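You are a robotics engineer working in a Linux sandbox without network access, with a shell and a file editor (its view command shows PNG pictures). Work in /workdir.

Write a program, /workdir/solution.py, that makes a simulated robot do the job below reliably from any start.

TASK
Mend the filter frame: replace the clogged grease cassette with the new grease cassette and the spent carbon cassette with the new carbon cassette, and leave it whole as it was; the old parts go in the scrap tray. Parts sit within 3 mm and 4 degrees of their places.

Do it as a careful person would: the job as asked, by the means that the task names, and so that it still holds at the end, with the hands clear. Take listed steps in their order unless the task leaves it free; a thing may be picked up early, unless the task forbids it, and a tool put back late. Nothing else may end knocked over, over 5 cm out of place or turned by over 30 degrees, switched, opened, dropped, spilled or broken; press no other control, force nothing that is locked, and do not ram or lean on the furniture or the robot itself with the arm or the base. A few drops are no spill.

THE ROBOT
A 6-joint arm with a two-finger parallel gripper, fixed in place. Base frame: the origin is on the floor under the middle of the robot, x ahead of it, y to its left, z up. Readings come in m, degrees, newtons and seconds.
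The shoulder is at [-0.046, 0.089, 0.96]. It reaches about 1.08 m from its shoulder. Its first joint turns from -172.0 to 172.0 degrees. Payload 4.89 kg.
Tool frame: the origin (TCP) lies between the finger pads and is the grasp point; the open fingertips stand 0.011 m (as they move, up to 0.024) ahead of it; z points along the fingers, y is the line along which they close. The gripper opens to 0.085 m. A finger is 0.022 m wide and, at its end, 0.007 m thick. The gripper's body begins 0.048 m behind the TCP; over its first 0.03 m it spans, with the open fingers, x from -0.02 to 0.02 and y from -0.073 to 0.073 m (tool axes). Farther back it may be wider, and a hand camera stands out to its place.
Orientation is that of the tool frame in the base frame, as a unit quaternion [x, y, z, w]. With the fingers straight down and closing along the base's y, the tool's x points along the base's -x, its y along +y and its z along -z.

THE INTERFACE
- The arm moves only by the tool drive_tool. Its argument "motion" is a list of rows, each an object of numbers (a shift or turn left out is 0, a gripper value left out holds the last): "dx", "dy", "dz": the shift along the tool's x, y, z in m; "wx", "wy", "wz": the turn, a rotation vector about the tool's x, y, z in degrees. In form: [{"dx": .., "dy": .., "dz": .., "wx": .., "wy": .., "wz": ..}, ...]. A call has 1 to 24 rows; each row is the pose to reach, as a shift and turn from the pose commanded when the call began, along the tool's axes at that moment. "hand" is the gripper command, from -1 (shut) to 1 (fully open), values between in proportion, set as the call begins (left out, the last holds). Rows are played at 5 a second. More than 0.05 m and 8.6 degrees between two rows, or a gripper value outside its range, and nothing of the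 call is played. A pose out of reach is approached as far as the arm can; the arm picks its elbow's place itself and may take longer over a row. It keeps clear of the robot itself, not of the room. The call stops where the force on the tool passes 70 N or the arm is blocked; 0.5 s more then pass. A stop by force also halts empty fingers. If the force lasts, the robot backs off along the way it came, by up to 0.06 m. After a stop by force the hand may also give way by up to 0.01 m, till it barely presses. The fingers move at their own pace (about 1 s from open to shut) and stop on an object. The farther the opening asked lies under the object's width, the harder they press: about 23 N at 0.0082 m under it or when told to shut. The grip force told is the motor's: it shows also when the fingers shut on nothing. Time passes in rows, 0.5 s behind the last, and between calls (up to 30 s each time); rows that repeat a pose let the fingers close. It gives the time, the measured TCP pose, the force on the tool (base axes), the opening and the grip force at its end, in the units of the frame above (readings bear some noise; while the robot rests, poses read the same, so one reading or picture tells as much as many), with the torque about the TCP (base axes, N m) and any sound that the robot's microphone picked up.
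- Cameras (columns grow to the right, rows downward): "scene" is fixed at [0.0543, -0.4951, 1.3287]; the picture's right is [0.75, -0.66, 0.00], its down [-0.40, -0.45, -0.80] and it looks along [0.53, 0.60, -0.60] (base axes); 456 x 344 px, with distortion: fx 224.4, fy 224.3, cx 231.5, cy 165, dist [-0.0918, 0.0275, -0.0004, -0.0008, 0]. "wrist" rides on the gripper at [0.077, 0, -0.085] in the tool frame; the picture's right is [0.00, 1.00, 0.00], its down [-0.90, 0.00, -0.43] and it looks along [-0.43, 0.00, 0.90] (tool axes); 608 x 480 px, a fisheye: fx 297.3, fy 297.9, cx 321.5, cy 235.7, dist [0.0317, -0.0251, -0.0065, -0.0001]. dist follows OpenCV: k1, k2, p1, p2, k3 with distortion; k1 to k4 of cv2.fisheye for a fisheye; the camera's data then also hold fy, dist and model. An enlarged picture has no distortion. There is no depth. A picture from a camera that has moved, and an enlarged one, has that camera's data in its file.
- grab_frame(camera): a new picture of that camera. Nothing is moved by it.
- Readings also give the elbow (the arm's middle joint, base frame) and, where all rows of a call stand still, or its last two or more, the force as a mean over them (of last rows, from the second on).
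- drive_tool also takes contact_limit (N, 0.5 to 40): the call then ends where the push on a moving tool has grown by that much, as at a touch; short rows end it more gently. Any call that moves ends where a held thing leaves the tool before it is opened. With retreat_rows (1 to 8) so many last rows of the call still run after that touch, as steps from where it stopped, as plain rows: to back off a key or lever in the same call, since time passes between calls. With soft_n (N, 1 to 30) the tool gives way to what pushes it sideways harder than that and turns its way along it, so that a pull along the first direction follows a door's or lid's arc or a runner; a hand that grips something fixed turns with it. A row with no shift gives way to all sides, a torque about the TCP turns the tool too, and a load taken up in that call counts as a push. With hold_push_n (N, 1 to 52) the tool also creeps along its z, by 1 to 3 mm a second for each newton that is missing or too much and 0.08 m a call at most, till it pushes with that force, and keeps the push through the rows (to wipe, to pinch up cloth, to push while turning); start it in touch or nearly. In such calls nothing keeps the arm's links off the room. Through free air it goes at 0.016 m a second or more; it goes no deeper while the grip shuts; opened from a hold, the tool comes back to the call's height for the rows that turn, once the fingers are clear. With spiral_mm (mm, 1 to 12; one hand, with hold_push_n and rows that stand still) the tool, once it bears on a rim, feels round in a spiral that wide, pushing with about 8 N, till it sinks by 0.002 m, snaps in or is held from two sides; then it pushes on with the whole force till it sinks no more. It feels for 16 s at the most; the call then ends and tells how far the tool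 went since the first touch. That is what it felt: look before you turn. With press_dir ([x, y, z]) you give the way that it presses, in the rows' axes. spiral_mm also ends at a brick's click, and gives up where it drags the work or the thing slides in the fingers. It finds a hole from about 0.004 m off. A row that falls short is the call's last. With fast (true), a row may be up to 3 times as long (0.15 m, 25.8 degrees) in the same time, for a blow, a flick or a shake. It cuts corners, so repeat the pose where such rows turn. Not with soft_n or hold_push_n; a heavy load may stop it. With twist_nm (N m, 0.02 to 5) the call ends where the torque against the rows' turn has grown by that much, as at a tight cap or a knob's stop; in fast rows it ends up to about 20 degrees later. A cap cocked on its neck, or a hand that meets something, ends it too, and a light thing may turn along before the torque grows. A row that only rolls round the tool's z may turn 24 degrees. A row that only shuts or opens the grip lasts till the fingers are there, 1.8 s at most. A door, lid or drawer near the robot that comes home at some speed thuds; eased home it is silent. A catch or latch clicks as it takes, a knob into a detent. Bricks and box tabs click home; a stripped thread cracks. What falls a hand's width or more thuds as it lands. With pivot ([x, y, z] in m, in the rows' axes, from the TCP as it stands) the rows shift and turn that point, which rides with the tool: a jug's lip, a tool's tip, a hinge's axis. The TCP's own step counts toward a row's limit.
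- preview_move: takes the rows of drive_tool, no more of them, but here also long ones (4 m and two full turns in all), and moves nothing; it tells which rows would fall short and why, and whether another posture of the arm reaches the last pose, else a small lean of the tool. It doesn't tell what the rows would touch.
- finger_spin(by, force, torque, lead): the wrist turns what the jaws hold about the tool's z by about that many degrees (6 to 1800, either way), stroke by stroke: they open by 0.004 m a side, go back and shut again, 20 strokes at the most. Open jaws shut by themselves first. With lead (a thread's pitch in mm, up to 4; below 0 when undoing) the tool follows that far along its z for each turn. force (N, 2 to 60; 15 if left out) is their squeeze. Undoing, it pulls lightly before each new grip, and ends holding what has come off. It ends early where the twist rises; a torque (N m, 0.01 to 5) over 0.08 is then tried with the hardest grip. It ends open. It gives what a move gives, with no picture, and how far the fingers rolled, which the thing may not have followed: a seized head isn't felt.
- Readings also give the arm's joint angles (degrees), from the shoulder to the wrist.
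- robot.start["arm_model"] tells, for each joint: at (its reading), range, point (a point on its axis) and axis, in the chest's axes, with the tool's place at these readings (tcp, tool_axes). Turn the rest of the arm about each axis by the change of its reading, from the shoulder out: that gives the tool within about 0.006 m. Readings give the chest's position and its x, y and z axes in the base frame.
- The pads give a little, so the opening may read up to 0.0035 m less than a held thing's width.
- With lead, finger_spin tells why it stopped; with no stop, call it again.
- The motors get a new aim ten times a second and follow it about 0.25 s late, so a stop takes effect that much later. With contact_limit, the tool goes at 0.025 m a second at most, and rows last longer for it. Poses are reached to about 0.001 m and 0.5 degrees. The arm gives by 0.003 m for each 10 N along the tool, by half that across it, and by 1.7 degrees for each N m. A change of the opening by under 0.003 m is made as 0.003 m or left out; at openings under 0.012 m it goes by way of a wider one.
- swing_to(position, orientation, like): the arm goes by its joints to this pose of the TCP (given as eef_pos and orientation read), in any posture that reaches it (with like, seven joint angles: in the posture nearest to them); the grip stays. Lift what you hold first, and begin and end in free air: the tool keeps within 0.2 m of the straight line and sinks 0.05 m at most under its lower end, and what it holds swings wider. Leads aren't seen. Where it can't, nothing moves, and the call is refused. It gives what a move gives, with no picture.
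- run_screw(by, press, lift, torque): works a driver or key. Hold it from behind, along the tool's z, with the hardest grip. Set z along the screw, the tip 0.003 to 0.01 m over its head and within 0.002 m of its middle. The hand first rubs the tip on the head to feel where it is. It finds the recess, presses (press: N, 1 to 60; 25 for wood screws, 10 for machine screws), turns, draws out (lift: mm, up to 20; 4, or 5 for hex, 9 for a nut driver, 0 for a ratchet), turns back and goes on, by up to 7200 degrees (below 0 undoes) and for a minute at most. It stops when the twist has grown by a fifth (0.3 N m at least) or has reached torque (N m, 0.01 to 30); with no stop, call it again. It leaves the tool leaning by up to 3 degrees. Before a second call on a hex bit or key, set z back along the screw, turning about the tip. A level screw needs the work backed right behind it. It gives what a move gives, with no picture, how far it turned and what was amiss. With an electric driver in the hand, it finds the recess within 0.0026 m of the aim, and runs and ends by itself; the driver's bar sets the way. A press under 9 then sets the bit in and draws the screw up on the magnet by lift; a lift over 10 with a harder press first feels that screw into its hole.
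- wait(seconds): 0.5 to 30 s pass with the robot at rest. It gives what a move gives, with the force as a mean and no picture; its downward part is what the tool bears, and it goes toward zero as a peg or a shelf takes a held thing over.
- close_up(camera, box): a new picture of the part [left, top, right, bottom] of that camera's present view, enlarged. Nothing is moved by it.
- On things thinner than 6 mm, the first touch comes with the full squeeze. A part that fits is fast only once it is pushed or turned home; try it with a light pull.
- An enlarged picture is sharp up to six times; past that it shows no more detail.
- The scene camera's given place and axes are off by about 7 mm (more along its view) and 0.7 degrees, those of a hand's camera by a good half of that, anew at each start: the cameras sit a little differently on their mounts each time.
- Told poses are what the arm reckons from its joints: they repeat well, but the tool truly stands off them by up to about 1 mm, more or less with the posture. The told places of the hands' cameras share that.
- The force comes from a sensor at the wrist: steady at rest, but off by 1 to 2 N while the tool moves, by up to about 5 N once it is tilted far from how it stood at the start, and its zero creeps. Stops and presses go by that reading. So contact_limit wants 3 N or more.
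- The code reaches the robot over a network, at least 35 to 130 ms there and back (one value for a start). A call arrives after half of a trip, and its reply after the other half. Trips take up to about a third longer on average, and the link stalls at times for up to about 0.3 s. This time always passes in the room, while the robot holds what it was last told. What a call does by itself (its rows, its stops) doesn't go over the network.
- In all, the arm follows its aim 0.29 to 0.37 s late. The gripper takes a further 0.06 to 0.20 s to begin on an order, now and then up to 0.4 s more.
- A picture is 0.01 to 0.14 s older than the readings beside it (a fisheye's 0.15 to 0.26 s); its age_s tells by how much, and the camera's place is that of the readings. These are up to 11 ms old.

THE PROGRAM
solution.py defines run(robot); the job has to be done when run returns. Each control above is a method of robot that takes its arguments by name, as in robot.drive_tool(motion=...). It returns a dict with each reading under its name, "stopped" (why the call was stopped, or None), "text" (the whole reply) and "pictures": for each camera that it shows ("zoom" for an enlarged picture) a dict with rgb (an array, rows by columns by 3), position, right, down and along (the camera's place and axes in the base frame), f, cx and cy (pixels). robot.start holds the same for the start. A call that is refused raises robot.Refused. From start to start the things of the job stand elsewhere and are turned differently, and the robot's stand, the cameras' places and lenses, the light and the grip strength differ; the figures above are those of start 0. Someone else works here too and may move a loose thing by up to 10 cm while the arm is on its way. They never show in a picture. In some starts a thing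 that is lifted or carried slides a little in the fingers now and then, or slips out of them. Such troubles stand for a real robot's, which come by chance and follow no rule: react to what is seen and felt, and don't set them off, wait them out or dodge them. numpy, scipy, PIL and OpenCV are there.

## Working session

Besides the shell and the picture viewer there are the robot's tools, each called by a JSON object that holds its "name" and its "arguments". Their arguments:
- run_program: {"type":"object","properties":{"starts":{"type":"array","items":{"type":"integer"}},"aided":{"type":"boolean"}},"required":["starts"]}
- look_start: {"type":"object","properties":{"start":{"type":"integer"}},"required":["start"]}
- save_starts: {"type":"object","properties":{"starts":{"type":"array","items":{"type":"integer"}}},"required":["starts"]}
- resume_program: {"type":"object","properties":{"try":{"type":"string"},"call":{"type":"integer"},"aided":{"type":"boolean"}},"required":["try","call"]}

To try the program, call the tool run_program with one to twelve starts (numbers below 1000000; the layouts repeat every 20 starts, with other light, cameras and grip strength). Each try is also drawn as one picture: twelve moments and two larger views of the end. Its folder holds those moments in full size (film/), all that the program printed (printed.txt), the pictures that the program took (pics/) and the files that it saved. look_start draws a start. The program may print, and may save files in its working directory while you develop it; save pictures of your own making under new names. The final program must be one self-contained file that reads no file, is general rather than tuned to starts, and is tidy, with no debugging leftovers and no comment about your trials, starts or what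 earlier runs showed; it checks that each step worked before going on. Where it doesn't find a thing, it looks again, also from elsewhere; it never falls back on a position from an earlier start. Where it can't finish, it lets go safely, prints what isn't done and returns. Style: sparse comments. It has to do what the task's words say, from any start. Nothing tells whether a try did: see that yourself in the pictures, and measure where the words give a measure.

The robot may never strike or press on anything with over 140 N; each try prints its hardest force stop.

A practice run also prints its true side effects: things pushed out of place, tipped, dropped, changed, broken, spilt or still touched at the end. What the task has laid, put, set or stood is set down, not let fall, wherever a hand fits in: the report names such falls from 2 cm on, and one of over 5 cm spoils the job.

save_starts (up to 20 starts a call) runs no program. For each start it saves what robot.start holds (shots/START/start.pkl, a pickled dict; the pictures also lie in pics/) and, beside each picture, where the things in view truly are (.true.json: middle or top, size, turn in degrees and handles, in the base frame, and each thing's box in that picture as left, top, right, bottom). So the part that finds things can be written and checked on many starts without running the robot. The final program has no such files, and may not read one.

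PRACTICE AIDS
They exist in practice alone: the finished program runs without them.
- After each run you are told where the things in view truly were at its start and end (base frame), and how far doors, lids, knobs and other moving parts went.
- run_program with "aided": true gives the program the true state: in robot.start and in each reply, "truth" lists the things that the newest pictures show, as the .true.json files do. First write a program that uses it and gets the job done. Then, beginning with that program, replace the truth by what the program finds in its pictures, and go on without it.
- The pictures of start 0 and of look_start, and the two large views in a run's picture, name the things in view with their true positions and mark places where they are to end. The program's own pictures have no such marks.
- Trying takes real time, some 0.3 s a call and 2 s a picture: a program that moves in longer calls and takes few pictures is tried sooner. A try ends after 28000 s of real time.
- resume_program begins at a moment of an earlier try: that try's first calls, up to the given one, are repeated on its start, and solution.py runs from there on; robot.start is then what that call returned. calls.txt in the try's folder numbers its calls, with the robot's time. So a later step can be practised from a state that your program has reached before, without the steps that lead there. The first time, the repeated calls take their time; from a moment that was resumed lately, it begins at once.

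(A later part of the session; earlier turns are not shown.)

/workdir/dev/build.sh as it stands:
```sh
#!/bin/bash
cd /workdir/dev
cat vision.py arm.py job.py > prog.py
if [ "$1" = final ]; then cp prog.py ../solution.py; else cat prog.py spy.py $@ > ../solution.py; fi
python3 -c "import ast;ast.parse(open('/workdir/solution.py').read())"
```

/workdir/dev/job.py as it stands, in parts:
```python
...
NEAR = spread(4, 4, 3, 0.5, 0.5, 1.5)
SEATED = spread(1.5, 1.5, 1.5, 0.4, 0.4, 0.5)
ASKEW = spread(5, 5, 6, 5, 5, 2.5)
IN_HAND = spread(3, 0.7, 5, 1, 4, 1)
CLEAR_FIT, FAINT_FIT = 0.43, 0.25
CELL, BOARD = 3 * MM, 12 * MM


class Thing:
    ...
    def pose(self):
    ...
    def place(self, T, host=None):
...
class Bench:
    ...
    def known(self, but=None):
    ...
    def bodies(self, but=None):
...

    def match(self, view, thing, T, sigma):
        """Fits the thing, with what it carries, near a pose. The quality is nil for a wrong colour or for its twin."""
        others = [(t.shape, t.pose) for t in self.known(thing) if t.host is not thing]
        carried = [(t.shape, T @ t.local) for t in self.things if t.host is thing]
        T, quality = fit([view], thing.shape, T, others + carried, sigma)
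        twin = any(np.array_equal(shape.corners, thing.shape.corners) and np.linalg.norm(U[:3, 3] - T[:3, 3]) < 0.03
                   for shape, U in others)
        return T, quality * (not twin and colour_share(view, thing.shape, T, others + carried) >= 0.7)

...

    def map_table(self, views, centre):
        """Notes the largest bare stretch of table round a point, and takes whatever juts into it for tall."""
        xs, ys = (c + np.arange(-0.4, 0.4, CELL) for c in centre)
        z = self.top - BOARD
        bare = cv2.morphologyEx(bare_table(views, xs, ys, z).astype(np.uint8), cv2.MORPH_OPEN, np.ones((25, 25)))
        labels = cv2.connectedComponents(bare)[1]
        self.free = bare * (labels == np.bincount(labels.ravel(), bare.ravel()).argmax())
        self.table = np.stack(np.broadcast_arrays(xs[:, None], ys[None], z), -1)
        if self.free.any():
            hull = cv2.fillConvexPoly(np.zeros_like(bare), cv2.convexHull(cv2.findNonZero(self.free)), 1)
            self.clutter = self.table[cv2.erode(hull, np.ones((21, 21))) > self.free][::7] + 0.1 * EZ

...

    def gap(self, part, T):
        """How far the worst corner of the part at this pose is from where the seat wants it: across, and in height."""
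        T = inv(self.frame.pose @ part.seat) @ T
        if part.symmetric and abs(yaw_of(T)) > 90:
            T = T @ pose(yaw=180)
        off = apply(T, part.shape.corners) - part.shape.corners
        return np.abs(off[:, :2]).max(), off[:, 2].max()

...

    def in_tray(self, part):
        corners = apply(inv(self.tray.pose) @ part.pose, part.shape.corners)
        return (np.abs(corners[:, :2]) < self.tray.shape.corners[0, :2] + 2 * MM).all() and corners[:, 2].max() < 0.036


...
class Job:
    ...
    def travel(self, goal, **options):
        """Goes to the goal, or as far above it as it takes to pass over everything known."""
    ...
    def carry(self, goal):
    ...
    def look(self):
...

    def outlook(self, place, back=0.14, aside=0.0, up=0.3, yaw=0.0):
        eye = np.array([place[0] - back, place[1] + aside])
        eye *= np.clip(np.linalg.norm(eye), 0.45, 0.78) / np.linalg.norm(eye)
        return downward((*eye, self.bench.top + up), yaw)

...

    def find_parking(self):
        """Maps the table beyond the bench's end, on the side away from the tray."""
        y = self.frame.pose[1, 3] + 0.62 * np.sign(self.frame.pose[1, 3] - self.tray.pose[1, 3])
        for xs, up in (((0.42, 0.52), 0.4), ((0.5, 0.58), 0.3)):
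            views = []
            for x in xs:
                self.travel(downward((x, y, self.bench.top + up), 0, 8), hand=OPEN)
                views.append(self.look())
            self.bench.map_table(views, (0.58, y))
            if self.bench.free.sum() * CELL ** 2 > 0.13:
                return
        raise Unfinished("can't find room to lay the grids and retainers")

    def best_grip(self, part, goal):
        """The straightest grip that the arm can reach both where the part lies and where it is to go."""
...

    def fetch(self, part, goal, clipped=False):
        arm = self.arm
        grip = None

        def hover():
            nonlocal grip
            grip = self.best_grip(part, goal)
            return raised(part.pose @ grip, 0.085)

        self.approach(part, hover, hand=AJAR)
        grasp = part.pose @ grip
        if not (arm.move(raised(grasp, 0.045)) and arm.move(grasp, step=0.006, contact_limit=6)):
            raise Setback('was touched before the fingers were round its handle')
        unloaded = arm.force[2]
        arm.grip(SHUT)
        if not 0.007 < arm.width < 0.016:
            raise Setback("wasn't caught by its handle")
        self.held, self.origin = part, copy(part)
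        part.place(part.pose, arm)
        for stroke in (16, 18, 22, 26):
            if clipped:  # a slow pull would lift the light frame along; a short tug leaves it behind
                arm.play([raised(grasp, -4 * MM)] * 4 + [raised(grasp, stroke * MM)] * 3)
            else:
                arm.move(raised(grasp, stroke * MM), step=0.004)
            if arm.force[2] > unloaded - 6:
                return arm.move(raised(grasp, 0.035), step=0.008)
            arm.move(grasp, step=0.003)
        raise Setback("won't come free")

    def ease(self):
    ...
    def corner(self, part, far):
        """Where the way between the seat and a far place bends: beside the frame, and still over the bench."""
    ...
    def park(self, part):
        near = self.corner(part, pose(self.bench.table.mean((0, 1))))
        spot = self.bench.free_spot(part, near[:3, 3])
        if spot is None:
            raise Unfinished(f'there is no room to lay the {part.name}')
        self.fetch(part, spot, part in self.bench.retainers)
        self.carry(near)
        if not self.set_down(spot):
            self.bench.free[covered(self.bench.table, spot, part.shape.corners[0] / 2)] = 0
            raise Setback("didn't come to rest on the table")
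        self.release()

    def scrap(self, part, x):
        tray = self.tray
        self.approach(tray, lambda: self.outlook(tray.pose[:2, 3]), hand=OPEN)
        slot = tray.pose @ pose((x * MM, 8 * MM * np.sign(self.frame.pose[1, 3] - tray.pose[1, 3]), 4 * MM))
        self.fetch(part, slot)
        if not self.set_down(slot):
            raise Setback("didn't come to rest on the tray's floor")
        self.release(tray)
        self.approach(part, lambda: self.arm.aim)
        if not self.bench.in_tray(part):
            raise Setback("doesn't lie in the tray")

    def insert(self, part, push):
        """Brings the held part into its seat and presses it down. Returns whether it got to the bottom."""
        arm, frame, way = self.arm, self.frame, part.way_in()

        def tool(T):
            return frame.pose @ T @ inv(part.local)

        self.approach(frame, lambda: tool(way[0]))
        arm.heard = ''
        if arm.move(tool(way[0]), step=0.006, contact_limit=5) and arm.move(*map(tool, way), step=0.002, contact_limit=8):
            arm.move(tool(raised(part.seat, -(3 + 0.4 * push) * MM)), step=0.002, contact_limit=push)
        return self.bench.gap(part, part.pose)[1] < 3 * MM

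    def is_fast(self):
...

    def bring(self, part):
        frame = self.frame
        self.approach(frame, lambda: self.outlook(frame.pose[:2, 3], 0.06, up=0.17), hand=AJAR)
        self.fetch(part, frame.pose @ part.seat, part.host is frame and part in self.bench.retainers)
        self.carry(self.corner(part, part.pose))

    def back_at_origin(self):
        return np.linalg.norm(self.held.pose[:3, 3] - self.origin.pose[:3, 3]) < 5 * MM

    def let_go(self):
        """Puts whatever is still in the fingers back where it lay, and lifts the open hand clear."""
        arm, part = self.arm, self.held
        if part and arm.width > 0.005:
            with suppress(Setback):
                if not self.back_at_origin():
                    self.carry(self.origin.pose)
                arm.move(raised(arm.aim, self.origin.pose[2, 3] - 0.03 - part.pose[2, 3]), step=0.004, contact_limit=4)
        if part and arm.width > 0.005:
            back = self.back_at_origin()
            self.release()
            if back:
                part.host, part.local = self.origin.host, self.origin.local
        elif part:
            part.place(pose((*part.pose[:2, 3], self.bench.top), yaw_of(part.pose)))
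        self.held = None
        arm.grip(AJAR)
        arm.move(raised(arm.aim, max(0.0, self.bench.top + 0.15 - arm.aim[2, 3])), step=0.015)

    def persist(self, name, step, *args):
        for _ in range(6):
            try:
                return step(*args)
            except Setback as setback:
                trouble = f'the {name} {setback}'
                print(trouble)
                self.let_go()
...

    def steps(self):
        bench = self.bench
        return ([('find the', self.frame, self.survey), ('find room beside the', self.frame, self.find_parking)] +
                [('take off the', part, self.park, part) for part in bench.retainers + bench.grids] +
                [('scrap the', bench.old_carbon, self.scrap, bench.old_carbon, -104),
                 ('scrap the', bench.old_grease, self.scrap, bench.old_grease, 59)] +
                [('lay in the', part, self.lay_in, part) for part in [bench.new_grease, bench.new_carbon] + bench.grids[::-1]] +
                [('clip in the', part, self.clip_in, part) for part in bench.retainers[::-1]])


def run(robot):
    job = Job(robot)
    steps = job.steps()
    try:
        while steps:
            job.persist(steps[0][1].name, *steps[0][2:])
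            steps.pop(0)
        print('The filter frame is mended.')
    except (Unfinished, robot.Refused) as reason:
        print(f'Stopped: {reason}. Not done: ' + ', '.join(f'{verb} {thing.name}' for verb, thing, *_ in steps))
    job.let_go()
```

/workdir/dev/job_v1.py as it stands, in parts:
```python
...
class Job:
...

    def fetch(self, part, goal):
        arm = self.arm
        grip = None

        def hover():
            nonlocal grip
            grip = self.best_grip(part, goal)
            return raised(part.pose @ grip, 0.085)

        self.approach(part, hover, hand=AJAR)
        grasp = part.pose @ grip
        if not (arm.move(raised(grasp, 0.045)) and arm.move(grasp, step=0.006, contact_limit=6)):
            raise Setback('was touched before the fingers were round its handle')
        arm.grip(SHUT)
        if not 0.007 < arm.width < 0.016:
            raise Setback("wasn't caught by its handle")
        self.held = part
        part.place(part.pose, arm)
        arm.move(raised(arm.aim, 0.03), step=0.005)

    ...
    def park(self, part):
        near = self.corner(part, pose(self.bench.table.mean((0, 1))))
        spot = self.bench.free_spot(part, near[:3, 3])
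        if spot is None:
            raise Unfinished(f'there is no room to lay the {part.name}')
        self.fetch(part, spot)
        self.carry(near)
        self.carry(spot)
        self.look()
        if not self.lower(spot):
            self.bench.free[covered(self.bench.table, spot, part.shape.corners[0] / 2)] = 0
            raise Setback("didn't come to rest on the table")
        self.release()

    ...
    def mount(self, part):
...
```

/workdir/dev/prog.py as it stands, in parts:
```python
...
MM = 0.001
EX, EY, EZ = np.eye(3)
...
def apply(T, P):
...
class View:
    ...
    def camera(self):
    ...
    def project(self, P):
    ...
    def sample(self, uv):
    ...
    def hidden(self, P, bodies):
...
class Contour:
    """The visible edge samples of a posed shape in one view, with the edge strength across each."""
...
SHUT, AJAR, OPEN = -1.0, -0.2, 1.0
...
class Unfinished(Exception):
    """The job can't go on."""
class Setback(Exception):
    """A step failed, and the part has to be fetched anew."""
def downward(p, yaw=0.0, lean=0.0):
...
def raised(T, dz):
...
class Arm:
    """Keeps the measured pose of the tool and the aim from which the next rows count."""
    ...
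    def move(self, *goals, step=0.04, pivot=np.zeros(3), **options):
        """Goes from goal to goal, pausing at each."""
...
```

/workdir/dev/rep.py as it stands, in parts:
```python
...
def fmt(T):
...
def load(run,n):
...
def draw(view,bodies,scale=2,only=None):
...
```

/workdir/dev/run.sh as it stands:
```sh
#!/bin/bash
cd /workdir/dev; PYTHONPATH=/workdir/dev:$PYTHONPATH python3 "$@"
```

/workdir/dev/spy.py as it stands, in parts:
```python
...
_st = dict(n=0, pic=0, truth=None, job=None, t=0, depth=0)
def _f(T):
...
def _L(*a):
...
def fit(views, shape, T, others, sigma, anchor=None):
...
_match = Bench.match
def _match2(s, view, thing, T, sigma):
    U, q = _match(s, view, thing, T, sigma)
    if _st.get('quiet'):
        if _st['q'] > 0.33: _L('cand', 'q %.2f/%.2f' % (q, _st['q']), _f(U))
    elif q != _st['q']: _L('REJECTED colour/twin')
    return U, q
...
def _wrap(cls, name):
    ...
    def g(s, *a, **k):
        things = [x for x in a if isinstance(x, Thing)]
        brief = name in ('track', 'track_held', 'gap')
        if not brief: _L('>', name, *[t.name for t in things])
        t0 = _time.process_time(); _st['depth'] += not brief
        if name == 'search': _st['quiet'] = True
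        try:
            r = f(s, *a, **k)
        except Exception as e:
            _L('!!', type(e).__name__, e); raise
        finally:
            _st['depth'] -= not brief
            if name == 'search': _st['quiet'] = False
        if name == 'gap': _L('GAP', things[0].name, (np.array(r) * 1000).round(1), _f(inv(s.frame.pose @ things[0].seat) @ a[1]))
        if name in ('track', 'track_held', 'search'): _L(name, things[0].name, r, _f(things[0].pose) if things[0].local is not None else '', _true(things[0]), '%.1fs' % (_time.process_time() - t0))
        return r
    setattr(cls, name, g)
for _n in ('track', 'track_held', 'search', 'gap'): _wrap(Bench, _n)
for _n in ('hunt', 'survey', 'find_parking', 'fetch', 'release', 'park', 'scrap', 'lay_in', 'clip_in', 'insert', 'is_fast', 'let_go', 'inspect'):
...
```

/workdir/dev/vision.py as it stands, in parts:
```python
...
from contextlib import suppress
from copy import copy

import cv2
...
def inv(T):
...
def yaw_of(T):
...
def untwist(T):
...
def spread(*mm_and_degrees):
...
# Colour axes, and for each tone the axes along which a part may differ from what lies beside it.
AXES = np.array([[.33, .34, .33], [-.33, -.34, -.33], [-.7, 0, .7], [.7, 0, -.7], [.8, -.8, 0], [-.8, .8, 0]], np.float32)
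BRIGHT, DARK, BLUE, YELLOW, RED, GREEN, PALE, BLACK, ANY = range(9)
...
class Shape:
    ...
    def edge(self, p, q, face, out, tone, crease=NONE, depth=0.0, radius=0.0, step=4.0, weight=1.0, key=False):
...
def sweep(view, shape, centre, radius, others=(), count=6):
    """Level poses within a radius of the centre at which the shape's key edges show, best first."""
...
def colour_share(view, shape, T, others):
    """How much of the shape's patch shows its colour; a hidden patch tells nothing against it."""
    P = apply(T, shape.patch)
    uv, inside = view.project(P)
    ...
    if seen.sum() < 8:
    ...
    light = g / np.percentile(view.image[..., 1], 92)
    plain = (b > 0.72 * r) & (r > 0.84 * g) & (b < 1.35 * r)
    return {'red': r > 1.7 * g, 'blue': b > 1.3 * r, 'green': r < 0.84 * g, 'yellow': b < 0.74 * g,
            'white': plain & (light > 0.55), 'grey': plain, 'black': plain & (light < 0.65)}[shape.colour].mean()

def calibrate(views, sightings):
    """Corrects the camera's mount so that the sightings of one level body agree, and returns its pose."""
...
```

View /tmp/o.png

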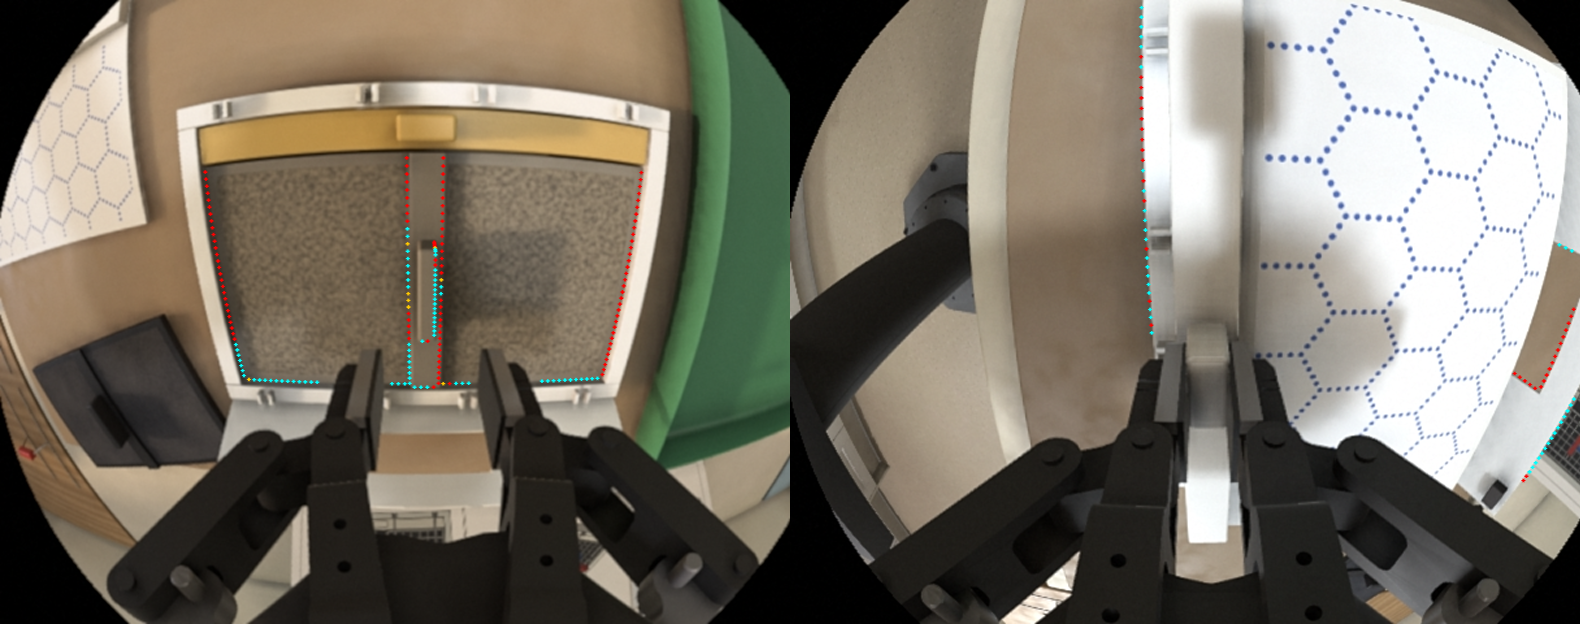

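```bash
cd /workdir/dev; ls ../runs/007_start0 | head -30 | tr '\n' ' '; ls ../shots | tr '\n' ' '; cat > /tmp/a.py <<'EOF'
from rep import *
import glob,os
for run in ['019_start17','020_start17']+[os.path.basename(d) for d in sorted(glob.glob('/workdir/runs/021*'))]:
    acc={}; vis=[]
    for f in sorted(glob.glob(f'/workdir/runs/{run}/v*.pkl')):
        n=int(f[-7:-4]); v,b=load(run,n)
        if n<6: continue
        for t in b.known():
            P=apply(t.pose,t.shape.patch); uv,ins=v.project(P)
            seen=ins&~v.hidden(P+MM*EZ,[v.hand]+b.bodies())
            if seen.sum()<8 or np.linalg.norm(v.camera[:2,3]-t.pose[:2,3])>0.2: continue
            c=np.median(v.sample(uv[seen][None])[0],0)
            acc.setdefault(t.shape.colour+t.name[:1]*(t.shape.colour=='white'),[]).append((c[0]/c[1],c[2]/c[1],c[1]/np.percentile(v.image[...,1],92)))
        held=[t.name for t in b.things if isinstance(t.host,Arm)]
        if held and np.linalg.norm(v.camera[:2,3]-b.frame.pose[:2,3])<0.2:
            c=Contour(v,b.frame.shape,b.frame.pose,b.bodies(b.frame),1)
            vis.append(held[0].split()[1][:3]+':%.0f/%.0f'%(c.weight[c.crosswise].sum(),c.weight[~c.crosswise].sum()))
    print(run,' '.join(vis))
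    for k,a in acc.items():
        a=np.array(a); print('   %-7s r/g %.2f-%.2f  b/g %.2f-%.2f light %.2f-%.2f'%(k,*np.percentile(a,[10,90],axis=0).T.ravel()))
EOF
./run.sh /tmp/a.py
```

```text
c0.pkl c1.pkl c2.pkl c3.pkl calls.txt film film.png pics printed.txt s0.pkl s1.pkl s2.pkl s3.pkl solution.py t0.pkl 0 1 10 11 12 13 14 15 16 17 18 19 2 3 4 5 6 7 8 9 019_start17 gre:34/53 gre:19/45 gre:25/91 car:28/127 car:43/115 car:157/117 car:30/127 car:40/115 car:156/117 car:30/127 car:43/115 car:155/117 car:28/127 car:39/116 car:100/115 car:29/127 car:60/117 car:165/118 car:30/127 car:50/115 car:104/113 car:31/127 car:45/115 car:164/117 car:28/127 car:39/115 car:113/115 car:26/117 car:47/113 car:28/127 car:54/115 car:155/117
   blue    r/g 0.59-0.68  b/g 1.51-1.61 light 0.19-0.53
   red     r/g 1.78-2.45  b/g 0.91-1.04 light 0.27-0.42
   whitef  r/g 0.96-0.97  b/g 0.99-1.00 light 0.95-1.17
   green   r/g 0.64-0.67  b/g 0.77-0.81 light 0.46-0.54
   grey    r/g 1.02-1.04  b/g 0.88-0.91 light 0.43-0.61
   yellow  r/g 1.13-1.17  b/g 0.62-0.65 light 0.82-0.84
   whiten  r/g 0.97-1.00  b/g 1.00-1.01 light 0.97-1.00
   black   r/g 0.96-0.99  b/g 1.02-1.06 light 0.26-0.32
020_start17 car:30/127 car:155/116 gri:104/150 gri:140/119 gri:104/148 gri:99/107 ret:58/104 ret:27/161
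   whitef  r/g 0.96-0.97  b/g 0.99-1.00 light 1.08-1.16
   whiten  r/g 0.97-0.98  b/g 1.01-1.02 light 0.98-0.99
   black   r/g 0.97-1.00  b/g 1.00-1.05 light 0.25-0.33
   blue    r/g 0.58-0.68  b/g 1.51-1.62 light 0.16-0.54
   red     r/g 1.79-2.39  b/g 0.91-1.03 light 0.25-0.44
   grey    r/g 1.03-1.03  b/g 0.91-0.91 light 0.49-0.49
021_start2 
   blue    r/g 0.59-0.64  b/g 1.45-1.52 light 0.14-0.57
   red     r/g 2.37-3.09  b/g 0.78-0.95 light 0.27-0.40
   whitef  r/g 1.02-1.04  b/g 0.94-0.95 light 1.17-1.34
   green   r/g 0.76-0.76  b/g 0.78-0.78 light 0.59-0.59
   grey    r/g 1.12-1.15  b/g 0.80-0.84 light 0.53-0.57
   yellow  r/g 1.14-1.14  b/g 0.79-0.79 light 0.53-0.53
021_start4 gre:2/44 gre:2/44 gre:2/43 gre:2/43 gre:2/44 gre:2/43
   blue    r/g 0.60-0.72  b/g 1.45-1.58 light 0.14-0.56
   red     r/g 1.45-2.42  b/g 0.93-0.99 light 0.28-0.47
   whitef  r/g 1.00-1.00  b/g 1.00-1.00 light 1.02-1.22
   green   r/g 0.63-0.66  b/g 0.79-0.80 light 0.55-0.60
   grey    r/g 1.03-1.07  b/g 0.87-0.92 light 0.45-0.62
   yellow  r/g 1.15-1.16  b/g 0.63-0.69 light 0.82-0.91
   whiten  r/g 0.99-1.00  b/g 1.00-1.00 light 1.00-1.01
   black   r/g 0.98-0.99  b/g 1.06-1.07 light 0.28-0.29
021_start5 gre:21/50 gre:18/100 car:26/116 car:156/114 gri:101/133 gri:118/95 gri:105/138 gri:96/104 ret:56/104 ret:50/157
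   whitef  r/g 0.99-1.00  b/g 0.99-1.01 light 1.02-1.19
   red     r/g 1.61-2.55  b/g 0.84-0.94 light 0.21-0.48
   blue    r/g 0.58-0.78  b/g 1.37-1.53 light 0.14-0.60
   grey    r/g 1.04-1.08  b/g 0.83-0.88 light 0.45-0.68
   green   r/g 0.66-0.67  b/g 0.76-0.77 light 0.61-0.61
   yellow  r/g 1.13-1.17  b/g 0.61-0.65 light 0.82-0.90
   whiten  r/g 0.99-1.00  b/g 0.95-0.98 light 0.93-0.99
   black   r/g 0.98-1.02  b/g 0.94-1.01 light 0.23-0.32
021_start8 gre:26/52 gre:26/93 car:30/127 car:159/117 gri:104/151 gri:130/110 gri:104/148 gri:95/101 ret:56/104 ret:51/159
   blue    r/g 0.57-0.79  b/g 1.40-1.64 light 0.11-0.52
   red     r/g 1.44-2.84  b/g 0.86-1.02 light 0.27-0.47
   whitef  r/g 1.00-1.00  b/g 0.98-0.99 light 1.00-1.21
   green   r/g 0.66-0.83  b/g 0.74-0.83 light 0.38-0.48
   grey    r/g 1.05-1.07  b/g 0.89-0.91 light 0.47-0.60
   yellow  r/g 1.17-1.18  b/g 0.64-0.65 light 0.81-0.95
   whiten  r/g 1.00-1.01  b/g 0.98-0.99 light 0.93-1.01
   black   r/g 1.00-1.03  b/g 1.03-1.06 light 0.26-0.30
```

```bash
cd /workdir/dev; sed -n 1,48p ../runs/021_start5/log.txt | grep -v "cand q 0.00" | cut -c1-170; cat > /tmp/a.py <<'EOF'
from rep import *
ims=[]
v,b=load('021_start5',1)
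v2,b2=load('021_start5',18); 
for run,n in (('021_start5',1),('021_start4',18)):
    v,b=load(run,n); _,b2=load(run,20); v.mount[:]=_.mount
    T,q=b2.match(v,b2.tray,b2.tray.pose,NEAR); print(q,fmt(T)); b2.tray.place(T)
    ims.append(draw(v,[(b2.tray.shape,T),(b2.frame.shape,b2.frame.pose)],1.3,b2.tray.shape))
cv2.imwrite('/tmp/o.png',np.hstack(ims))
EOF
grep -n -B2 "track scrap" ../runs/021_start4/log.txt | grep -E "picture|fit" | cut -c1-100; ./run.sh /tmp/a.py
```

```text
STEP 0 call 0
> survey
  > hunt
    #1 drive 11 {'hand': 1.0} t 3.0 [0.5601, 0.2496, 1.2001] F [0.0, -0.7, -0.3] T [0.11, 0.0, 0.0] w 0.0853 0.1  
    #2 picture v001 [560.1 249.6 1200.1 y179.89 p0.00 r-180.00]
    > search filter frame
      cand q 0.68/0.68 [691.2 335.9 755.6 y-0.37 p-0.08 r0.16]
      cand q 0.56/0.56 [691.0 336.0 755.3 y179.63 p-0.05 r-0.18]
      cand q 0.37/0.37 [731.9 294.7 750.0 y89.52 p0.05 r0.05]
      cand q 0.37/0.37 [717.7 335.7 755.3 y-0.36 p0.05 r0.22]
    search filter frame True [691.2 335.9 755.6 y-0.37 p-0.08 r0.16] TRUE [0.706, 0.343] y0.0 tilt 0 z0.752 2.1s
    > search scrap tray
      cand q 0.40/0.40 [620.6 679.7 751.6 y-179.83 p0.12 r0.36]
      cand q 0.42/0.42 [621.0 683.4 749.0 y179.77 p0.37 r0.25]
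      cand q 0.38/0.38 [620.1 678.7 754.2 y0.61 p0.16 r-0.42]
      cand q 0.34/0.34 [621.1 680.7 748.6 y-179.95 p0.31 r0.08]
      cand q 0.35/0.35 [629.9 689.7 739.4 y0.32 p0.07 r0.29]
      cand q 0.34/0.34 [683.4 663.9 725.7 y-89.72 p-0.07 r0.02]
    search scrap tray False   8.9s
    > search new grease cassette
      cand q 0.53/0.53 [517.9 64.7 754.2 y0.18 p-0.13 r-0.08]
      cand q 0.53/0.53 [517.9 65.0 754.8 y0.21 p-0.93 r-0.13]
      cand q 0.35/0.35 [516.6 65.1 751.7 y-179.83 p-0.03 r0.27]
      cand q 0.39/0.39 [516.7 65.2 751.3 y-179.97 p-0.52 r1.75]
      cand q 0.36/0.36 [518.1 -5.6 754.9 y0.04 p-1.06 r-2.83]
      cand q 0.34/0.34 [516.9 -4.2 753.1 y179.88 p-0.03 r4.83]
      cand q 0.54/0.54 [517.8 65.4 755.2 y0.16 p-0.09 r-0.09]
      cand q 0.53/0.53 [517.8 65.5 755.9 y0.19 p-0.60 r-0.04]
      cand q 0.35/0.35 [516.6 66.0 752.6 y-179.84 p-0.03 r0.23]
      cand q 0.39/0.39 [516.6 65.9 752.5 y-179.95 p-0.43 r1.71]
    search new grease cassette True [517.9 64.7 754.2 y0.18 p-0.13 r-0.08] TRUE [0.517, 0.073] y0.0 tilt 0 z0.752 4.4s
    > search new carbon cassette
      cand q 0.63/0.63 [702.1 64.4 752.2 y-179.83 p0.08 r0.14]
      cand q 0.63/0.63 [702.0 64.8 752.3 y179.99 p0.39 r0.70]
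      cand q 0.42/0.42 [702.5 34.0 751.5 y-179.80 p0.12 r0.05]
      cand q 0.42/0.42 [702.4 34.5 751.6 y-179.88 p0.78 r0.45]
      cand q 0.63/0.63 [701.3 65.9 754.0 y0.14 p-0.01 r-0.21]
      cand q 0.49/0.49 [700.0 70.4 757.4 y-1.06 p1.09 r-2.99]
    search new carbon cassette True [702.1 64.4 752.2 y0.17 p-0.08 r-0.14] TRUE [0.7, 0.073] y0.0 tilt 0 z0.752 1.5s
    #3 drive 16 {'hand': 1.0} t 23.8 [0.5598, -0.1509, 1.2002] F [-0.3, 0.7, 0.3] T [-0.09, -0.02, -0.01] w 0.0853 0.0  
    #4 picture v002 [559.8 -150.9 1200.2 y179.89 p0.00 r-179.89]
    > search scrap tray
    search scrap tray False   8.8s
    #5 drive 24 {'hand': 1.0} t 38.3 [0.46, 0.5998, 1.2004] F [-0.2, -0.3, 0.3] T [0.02, -0.04, 0.0] w 0.0853 0.0  
    #6 picture v003 [460.0 599.8 1200.4 y179.89 p0.00 r-180.00]
    > search scrap tray
      cand q 0.54/0.54 [622.0 675.5 752.6 y0.20 p0.05 r0.01]
      cand q 0.51/0.51 [623.7 675.6 751.6 y0.20 p0.14 r0.06]
65-  fit white q 0.85 d [ 0.5 -0.  -0.3 -0.1  0.1 -0. ] [633.5 292.3 752.2 y9.82 p0.11 r-0.07]
66-  fit green q 0.41 d [ 9.6 -3.7 -0.1 -0.   0.   0.3] [661.9 619.3 752.3 y0.96 p0.02 r-0.01]
171-  #90 picture v016 [500.2 596.5 1051.7 y180.00 p-0.11 r-179.89]
172-  fit green q 0.52 d [ 3.7  4.2 -2.1 -0.   0.3 -0.1] [665.5 623.6 750.2 y0.89 p0.32 r-0.04]
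200-  #111 picture v020 [502.8 596.0 1052.5 y-179.89 p-0.23 r-179.66]
201-  fit green q 0.55 d [ 0.1  0.1 -0.3 -0.   0.1 -0. ] [665.6 623.7 750.0 y0.89 p0.42 r-0.07]
0.4161716186817814 [619.9 687.0 751.4 y0.11 p0.37 r-0.28]
0.01565882571782212 [664.8 624.1 750.6 y0.94 p0.32 r-0.02]
```

View /tmp/o.png

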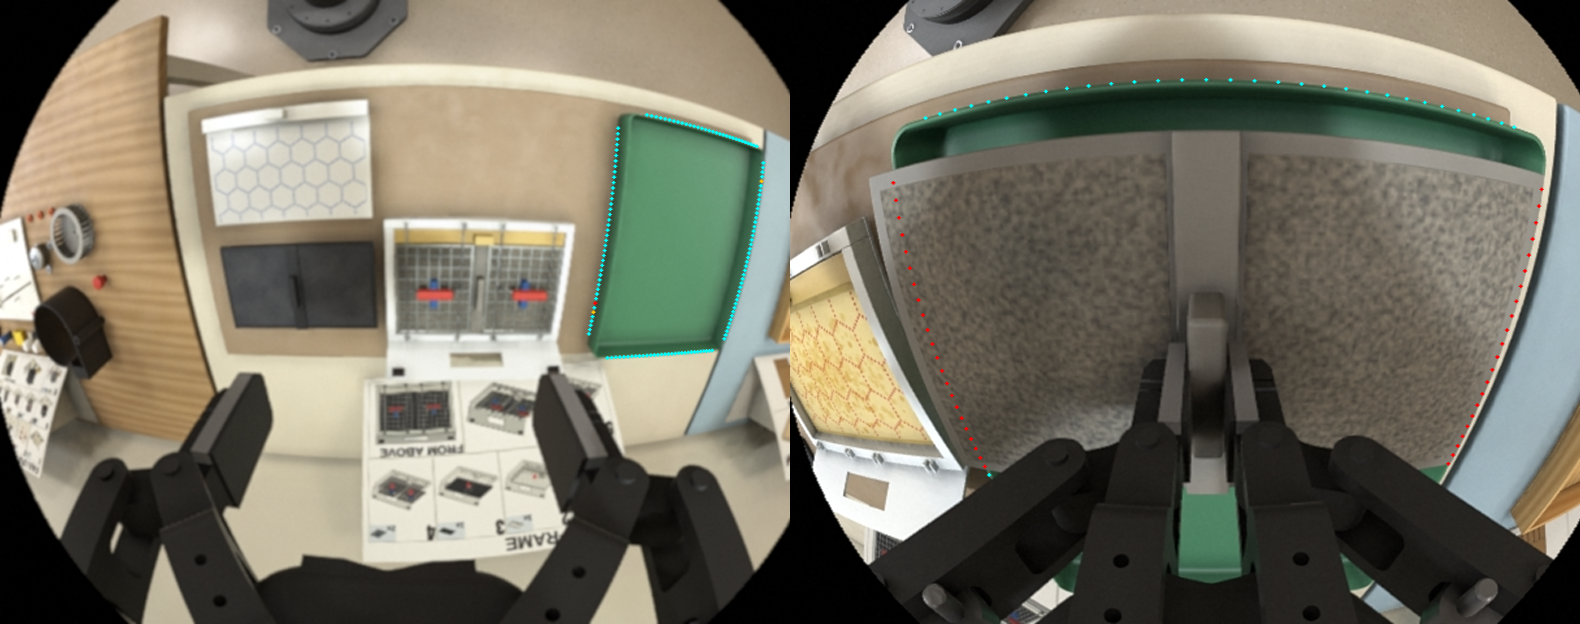

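```bash
cd /workdir/dev; cp job.py job_v2.py; python3 - <<'EOF'
def sub(f, a, b):
    s=open(f).read(); assert s.count(a)==1,(f,a,s.count(a)); open(f,'w').write(s.replace(a,b))
def between(f, a, b, new):
    s=open(f).read(); i=s.index(a); j=s.index(b,i); open(f,'w').write(s[:i]+new+s[j:])
sub('vision.py', "[.8, -.8, 0], [-.8, .8, 0]]", "[.8, -.8, 0], [-1.5, 1.5, 0]]")
sub('vision.py', "plain = (b > 0.72 * r) & (r > 0.84 * g) & (b < 1.35 * r)", "plain = (b > 0.73 * g) & (r > 0.84 * g) & (b < 1.35 * r)")
sub('vision.py', "'red': r > 1.7 * g, 'blue': b > 1.3 * r, 'green': r < 0.84 * g, 'yellow': b < 0.74 * g,", "'red': r > 1.55 * g, 'blue': b > 1.3 * r, 'green': r < 0.88 * g, 'yellow': b < 0.78 * g,")

between('job.py', "    def match(self", "    def map_table(", '''    def match(self, views, thing, T, sigma):
        """Fits the thing, with what it carries, near a pose. The quality is nil for a wrong colour or for its twin."""
        others = [(t.shape, t.pose) for t in self.known(thing) if t.host is not thing]
        bodies = others + [(t.shape, T @ t.local) for t in self.things if t.host is thing]
        T, quality = fit(views, thing.shape, T, bodies, sigma)
        twin = any(shape.colour == thing.shape.colour != 'white' and np.linalg.norm(U[:3, 3] - T[:3, 3]) < 0.02
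                   for shape, U in others)
        return T, quality * (not twin and min(colour_share(view, thing.shape, T, bodies) for view in views) >= 0.6)

    def track(self, view, thing, sigma, least):
        T, quality = self.match([view], thing, thing.pose, sigma)
        if quality >= least:
            thing.place(T, thing.host)
        return quality >= least

    def track_held(self, view, part):
        for sigma in (IN_HAND, 2.5 * IN_HAND):
            T, quality = fit([view], part.shape, part.pose, self.bodies(part), sigma, view.tool)
            if quality >= FAINT_FIT:
                part.place(T, part.host)
                return True
        return False

    def sight(self, view, thing, least=CLEAR_FIT):
        """Whether the thing is where it is believed to be. Seated parts go by the frame, as does a frame that is hidden."""
        if thing is not self.frame and not self.seated(thing):
            return self.track(view, thing, NEAR, least)
        outline = Contour(view, self.frame.shape, self.frame.pose, self.bodies(self.frame), 1)
        return outline.weight[outline.crosswise].sum() < 40 or self.track(view, self.frame, SEATED, least)

    def search(self, views, thing, centre, radius):
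        """Seeks the thing round a point, lying flat or askew on the bench, the table beside it or other things."""
        others = [(t.shape, t.pose) for t in self.known(thing) if t.host is not thing]
        part = isinstance(thing, Part)
        best, best_score = None, 0.0
        for k, dz in enumerate((0, -12, 10, 20, 5, 30, 40, -24) if part else (0, -12, 12)):
            guesses = sweep(views[k % 2], thing.shape, (*centre, self.top + dz * MM), radius, others, count=4)
            if part and k == 0:
                guesses.append(self.frame.pose @ thing.seat)
            for T, flip, sigma in product(guesses, (0,) if thing.symmetric else (0, 180), (NEAR, ASKEW) if part else (NEAR,)):
                T, quality = self.match(views, thing, T @ pose(yaw=flip), sigma)
                if sigma is ASKEW and 0.2 < quality:
                    T, quality = self.match(views, thing, T, sigma)
                score = quality - 0.08 * (sigma is ASKEW)
                if score > best_score + 0.02 and quality >= CLEAR_FIT - 0.05:
                    best, best_score = T, score
            if best_score > CLEAR_FIT + 0.12:
                break
        if best is not None:
            thing.place(best)
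            if part and self.in_seat(thing, best):
                thing.host, thing.local = self.frame, thing.seat
        return best is not None

''')
between('job.py', "    def gap(self", "    def in_tray(", '''    def seated(self, thing):
        return thing.host is self.frame and thing.local is thing.seat

    def in_seat(self, part, T, leeway=None):
        """Whether no corner of the part at this pose is beside its seat, or as high as the seat's edge."""
        T = inv(self.frame.pose @ part.seat) @ T
        if part.symmetric and abs(yaw_of(T)) > 90:
            T = T @ pose(yaw=180)
        off = apply(T, part.shape.corners) - part.shape.corners
        return np.abs(off).max() < 0.02 and np.abs(off[:, :2]).max() < 5 * MM and off[:, 2].max() < (leeway or 0.75 * part.depth)

    def rides_up(self, view, part):
        """Whether the part is clearly seen to rest on an edge of its seat; once it is in, the walls blur its outline."""
        self.sight(view, self.frame)
        T, quality = self.match([view], part, part.pose, ASKEW)
        if quality >= CLEAR_FIT and not self.in_seat(part, T):
            part.place(T, part.host)
            return True
        return False

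''')
between('job.py', "    def outlook(self", "    def find_parking(", '''    def outlook(self, place, back, up, aside=0.0, yaw=0.0):
        eye = np.array([place[0] - back, place[1]])
        eye *= np.clip(np.linalg.norm(eye), 0.42, 0.76) / np.linalg.norm(eye)
        return downward((eye[0], eye[1] + aside, self.bench.top + up), yaw)

    def hunt(self, things, places, stands=STANDS):
        """Looks at the places from one pair of outlooks after another until all the things are found."""
        for (back, up, aside, yaw), place in product(stands, places):
            views = []
            for side in (-1, 1):
                self.travel(self.outlook(place, back, up, side * aside, -side * yaw), hand=OPEN)
                views.append(self.look())
            things = [t for t in things if not self.bench.search(views, t, place, up)]
            if not things:
                return
        raise Unfinished("can't find the " + ' or the '.join(t.name for t in things))

    def approach(self, thing, viewpoint, **options):
        """Goes to a viewpoint that depends on where the thing is, until the picture from there agrees."""
        goal, least = viewpoint(), CLEAR_FIT
        for _ in range(5):
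            self.travel(goal, **options)
            if self.bench.sight(self.look(), thing, least):
                last, goal = goal, viewpoint()
                if (np.abs(untwist(inv(last) @ goal)) < spread(12, 12, 12, 5, 5, 5)).all():
                    return
            elif self.held:
                raise Setback(f'is not over the {thing.name}')
            else:
                self.hunt([self.frame if self.bench.seated(thing) else thing], [thing.pose[:2, 3]])
                goal, least = viewpoint(), FAINT_FIT
        raise Unfinished(f"can't get a steady view of the {thing.name}")

    def survey(self):
        """Finds the frame, and uses it to learn how the camera sits on its mount."""
        bench, frame = self.bench, self.frame
        self.hunt([frame], [(0.7, 0.25), (0.7, -0.15), (0.6, 0.6)], STANDS[::-1])
        views = []
        for yaw, lean, back, up in ((0, 20, 0.01, 0.14), (80, 0, 0.03, 0.14), (0, -20, 0.08, 0.13), (-80, 0, 0.03, 0.14)):
            level = pose(frame.pose[:3, 3], yaw_of(frame.pose) + yaw)
            self.travel(level @ downward((-back, 0, up), 0, lean), hand=OPEN)
            views.append(self.look())
            if not bench.track(views[-1], frame, spread(5, 5, 7, 0.6, 0.6, 1), CLEAR_FIT):
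                raise Setback('is no longer where it was seen')
        for sigma in (spread(4, 4, 6, 0.6, 0.6, 1), spread(1, 1, 1, 0.3, 0.3, 0.3)):
            frame.place(calibrate(views, [bench.match([view], frame, frame.pose, sigma)[0] for view in views]))
        bench.top = frame.pose[2, 3]

    def find_loose(self):
        x, y = self.frame.pose[:2, 3]
        self.hunt([self.tray, self.bench.new_grease, self.bench.new_carbon], [(x, y), (x, y + 0.3), (x, y - 0.3)], STANDS[::-1])

''')
sub('job.py', "CELL, BOARD = 3 * MM, 12 * MM\n", "CELL, BOARD = 3 * MM, 12 * MM\nSTANDS = [(0.1, 0.2, 0.05, 0), (0.1, 0.28, 0.1, 35), (0.14, 0.45, 0.06, 0)]  # back, up, aside, yaw\n")
sub('job.py', "lambda: self.outlook(tray.pose[:2, 3]), hand=OPEN)", "lambda: self.outlook(tray.pose[:2, 3], 0.14, 0.3), hand=OPEN)")
sub('job.py', "        return self.bench.gap(part, part.pose)[1] < 3 * MM\n", "        return self.bench.in_seat(part, part.pose, 3 * MM)\n")
between('job.py', "    def bring(self", "    def steps(", '''    def bring(self, part):
        frame = self.frame
        grip = self.best_grip(part, frame.pose @ part.seat)
        self.approach(frame, lambda: raised(frame.pose @ part.seat @ grip, 0.1), hand=AJAR)
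        self.fetch(part, frame.pose @ part.seat)
        self.carry(self.corner(part, part.pose))

    def let_go(self):
        """Puts whatever is still in the fingers back where it lay, and lifts the open hand clear."""
        arm, part = self.arm, self.held
        if part and arm.width > 0.005:
            with suppress(Setback):
                if np.linalg.norm(part.pose[:2, 3] - self.origin[:2, 3]) > 5 * MM:
                    self.carry(self.origin)
                arm.move(raised(arm.aim, self.origin[2, 3] - 0.03 - part.pose[2, 3]), step=0.004, contact_limit=4)
                self.ease()
        if part:
            part.place(part.pose)
        self.held = None
        arm.grip(AJAR)
        arm.move(raised(arm.aim, max(0.0, self.bench.top + 0.18 - arm.aim[2, 3])), step=0.015)

    def persist(self, thing, step, *args):
        for _ in range(8):
            try:
                return step(*args)
            except Setback as setback:
                trouble = f'the {thing.name} {setback}'
                print(trouble)
                self.let_go()
                if isinstance(thing, Part):
                    self.hunt([thing], [thing.pose[:2, 3]])
        raise Unfinished(trouble)

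''')
sub('job.py', "[('find the', self.frame, self.survey), ('find room beside the', self.frame, self.find_parking)] +", "[('find the', self.frame, self.survey), ('find the new cassettes and the', self.tray, self.find_loose),\n                 ('find room beside the', self.frame, self.find_parking)] +")
sub('job.py', "job.persist(steps[0][1].name, *steps[0][2:])", "job.persist(*steps[0][1:])")
sub('job.py', "    def fetch(self, part, goal, clipped=False):", "    def fetch(self, part, goal):")
sub('job.py', "        self.fetch(part, spot, part in self.bench.retainers)\n", "        self.fetch(part, spot)\n")
sub('job.py', """        if not (arm.move(raised(grasp, 0.045)) and arm.move(grasp, step=0.006, contact_limit=6)):
            raise Setback('was touched before the fingers were round its handle')
""", """        clipped = part in self.bench.retainers and self.bench.in_seat(part, part.pose, 0.015)
        if not (arm.move(raised(grasp, 0.045)) and arm.move(grasp, step=0.006, contact_limit=6)):
            early = arm.pose[2, 3] - grasp[2, 3]
            if early > 9 * MM:
                raise Setback('was touched before the fingers were round its handle')
            grasp = raised(grasp, early + 2 * MM)
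            arm.move(grasp)
""")
sub('job.py', """        self.held, self.origin = part, copy(part)
""", """        self.held, self.origin = part, part.pose
""")
sub('vision.py','from copy import copy\n','from itertools import product\n')
sub('spy.py', "def _match2(s, view, thing, T, sigma):\n    U, q = _match(s, view, thing, T, sigma)", "def _match2(s, view, thing, T, sigma):\n    U, q = _match(s, view, thing, T, sigma)")
sub('spy.py', "('track', 'track_held', 'search', 'gap'): _wrap", "('track', 'track_held', 'search', 'in_seat'): _wrap")
sub('spy.py', "brief = name in ('track', 'track_held', 'gap')", "brief = name in ('track', 'track_held', 'in_seat')")
sub('spy.py', "if name == 'gap': _L('GAP', things[0].name, (np.array(r) * 1000).round(1),", "if name == 'in_seat' and np.linalg.norm(a[1][:3, 3] - s.frame.pose[:3, 3]) < 0.12: _L('GAP', things[0].name, r,")
open('drop.py','w').write('''

_play = Arm.play
_drop = dict(rng=None, left=None, per={})
def _play2(s, poses, **options):
    job = _st['job']
    if _drop['rng'] is None: _drop['rng'] = np.random.default_rng(int(abs(s.pose[0, 3]) * 1e4) + _SEED)
    if s.gripping and job.held and len(poses) > 5 and _drop['per'].get(_st['step'], 0) < 2:
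        rng = _drop['rng']
        lift = job.held.pose[2, 3] - job.bench.top
        if rng.random() < _RATE and lift > 0.02 and s.force[2] > -5:
            _drop['per'][_st['step']] = _drop['per'].get(_st['step'], 0) + 1
            k = int(rng.integers(1, len(poses) - 2))
            if not _play(s, poses[:k], **options): return False
            s.gripping = False
            _L('INJECT drop of', job.held.name, _f(job.held.pose))
            _play(s, [poses[k - 1]] + list(poses[k - 1:k + 1]), hand=-0.45)
            s.width = 0
            raise Setback('slipped out of the fingers')
    return _play(s, poses, **options)
Arm.play = _play2
_SEED, _RATE = 0, 0.25
''')
EOF
./build.sh drop.py; cat > /tmp/a.py <<'EOF'
from rep import *
for run,ns,name in (('021_start2',(19,20),'spent carbon cassette'),('020_start17',(35,36),'new carbon cassette'),('018_start17',(11,12),'left retainer')):
    v,b=load(run,ns[0]); v2,_=load(run,ns[1]); t=b.by[name]; t0=time.time()
    print(run,b.search([v,v2],t,t.pose[:2,3],0.2),fmt(t.pose),b.seated(t),time.time()-t0)
EOF
./run.sh /tmp/a.py
```

```text
021_start2 True [592.4 260.0 761.9 y-5.01 p-0.09 r0.04] True 2.0691707134246826
020_start17 True [615.7 -13.7 751.3 y-0.50 p0.15 r-0.08] False 14.279158353805542
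018_start17 True [607.7 318.7 773.5 y-0.47 p0.03 r-0.20] False 1.7905519008636475
```

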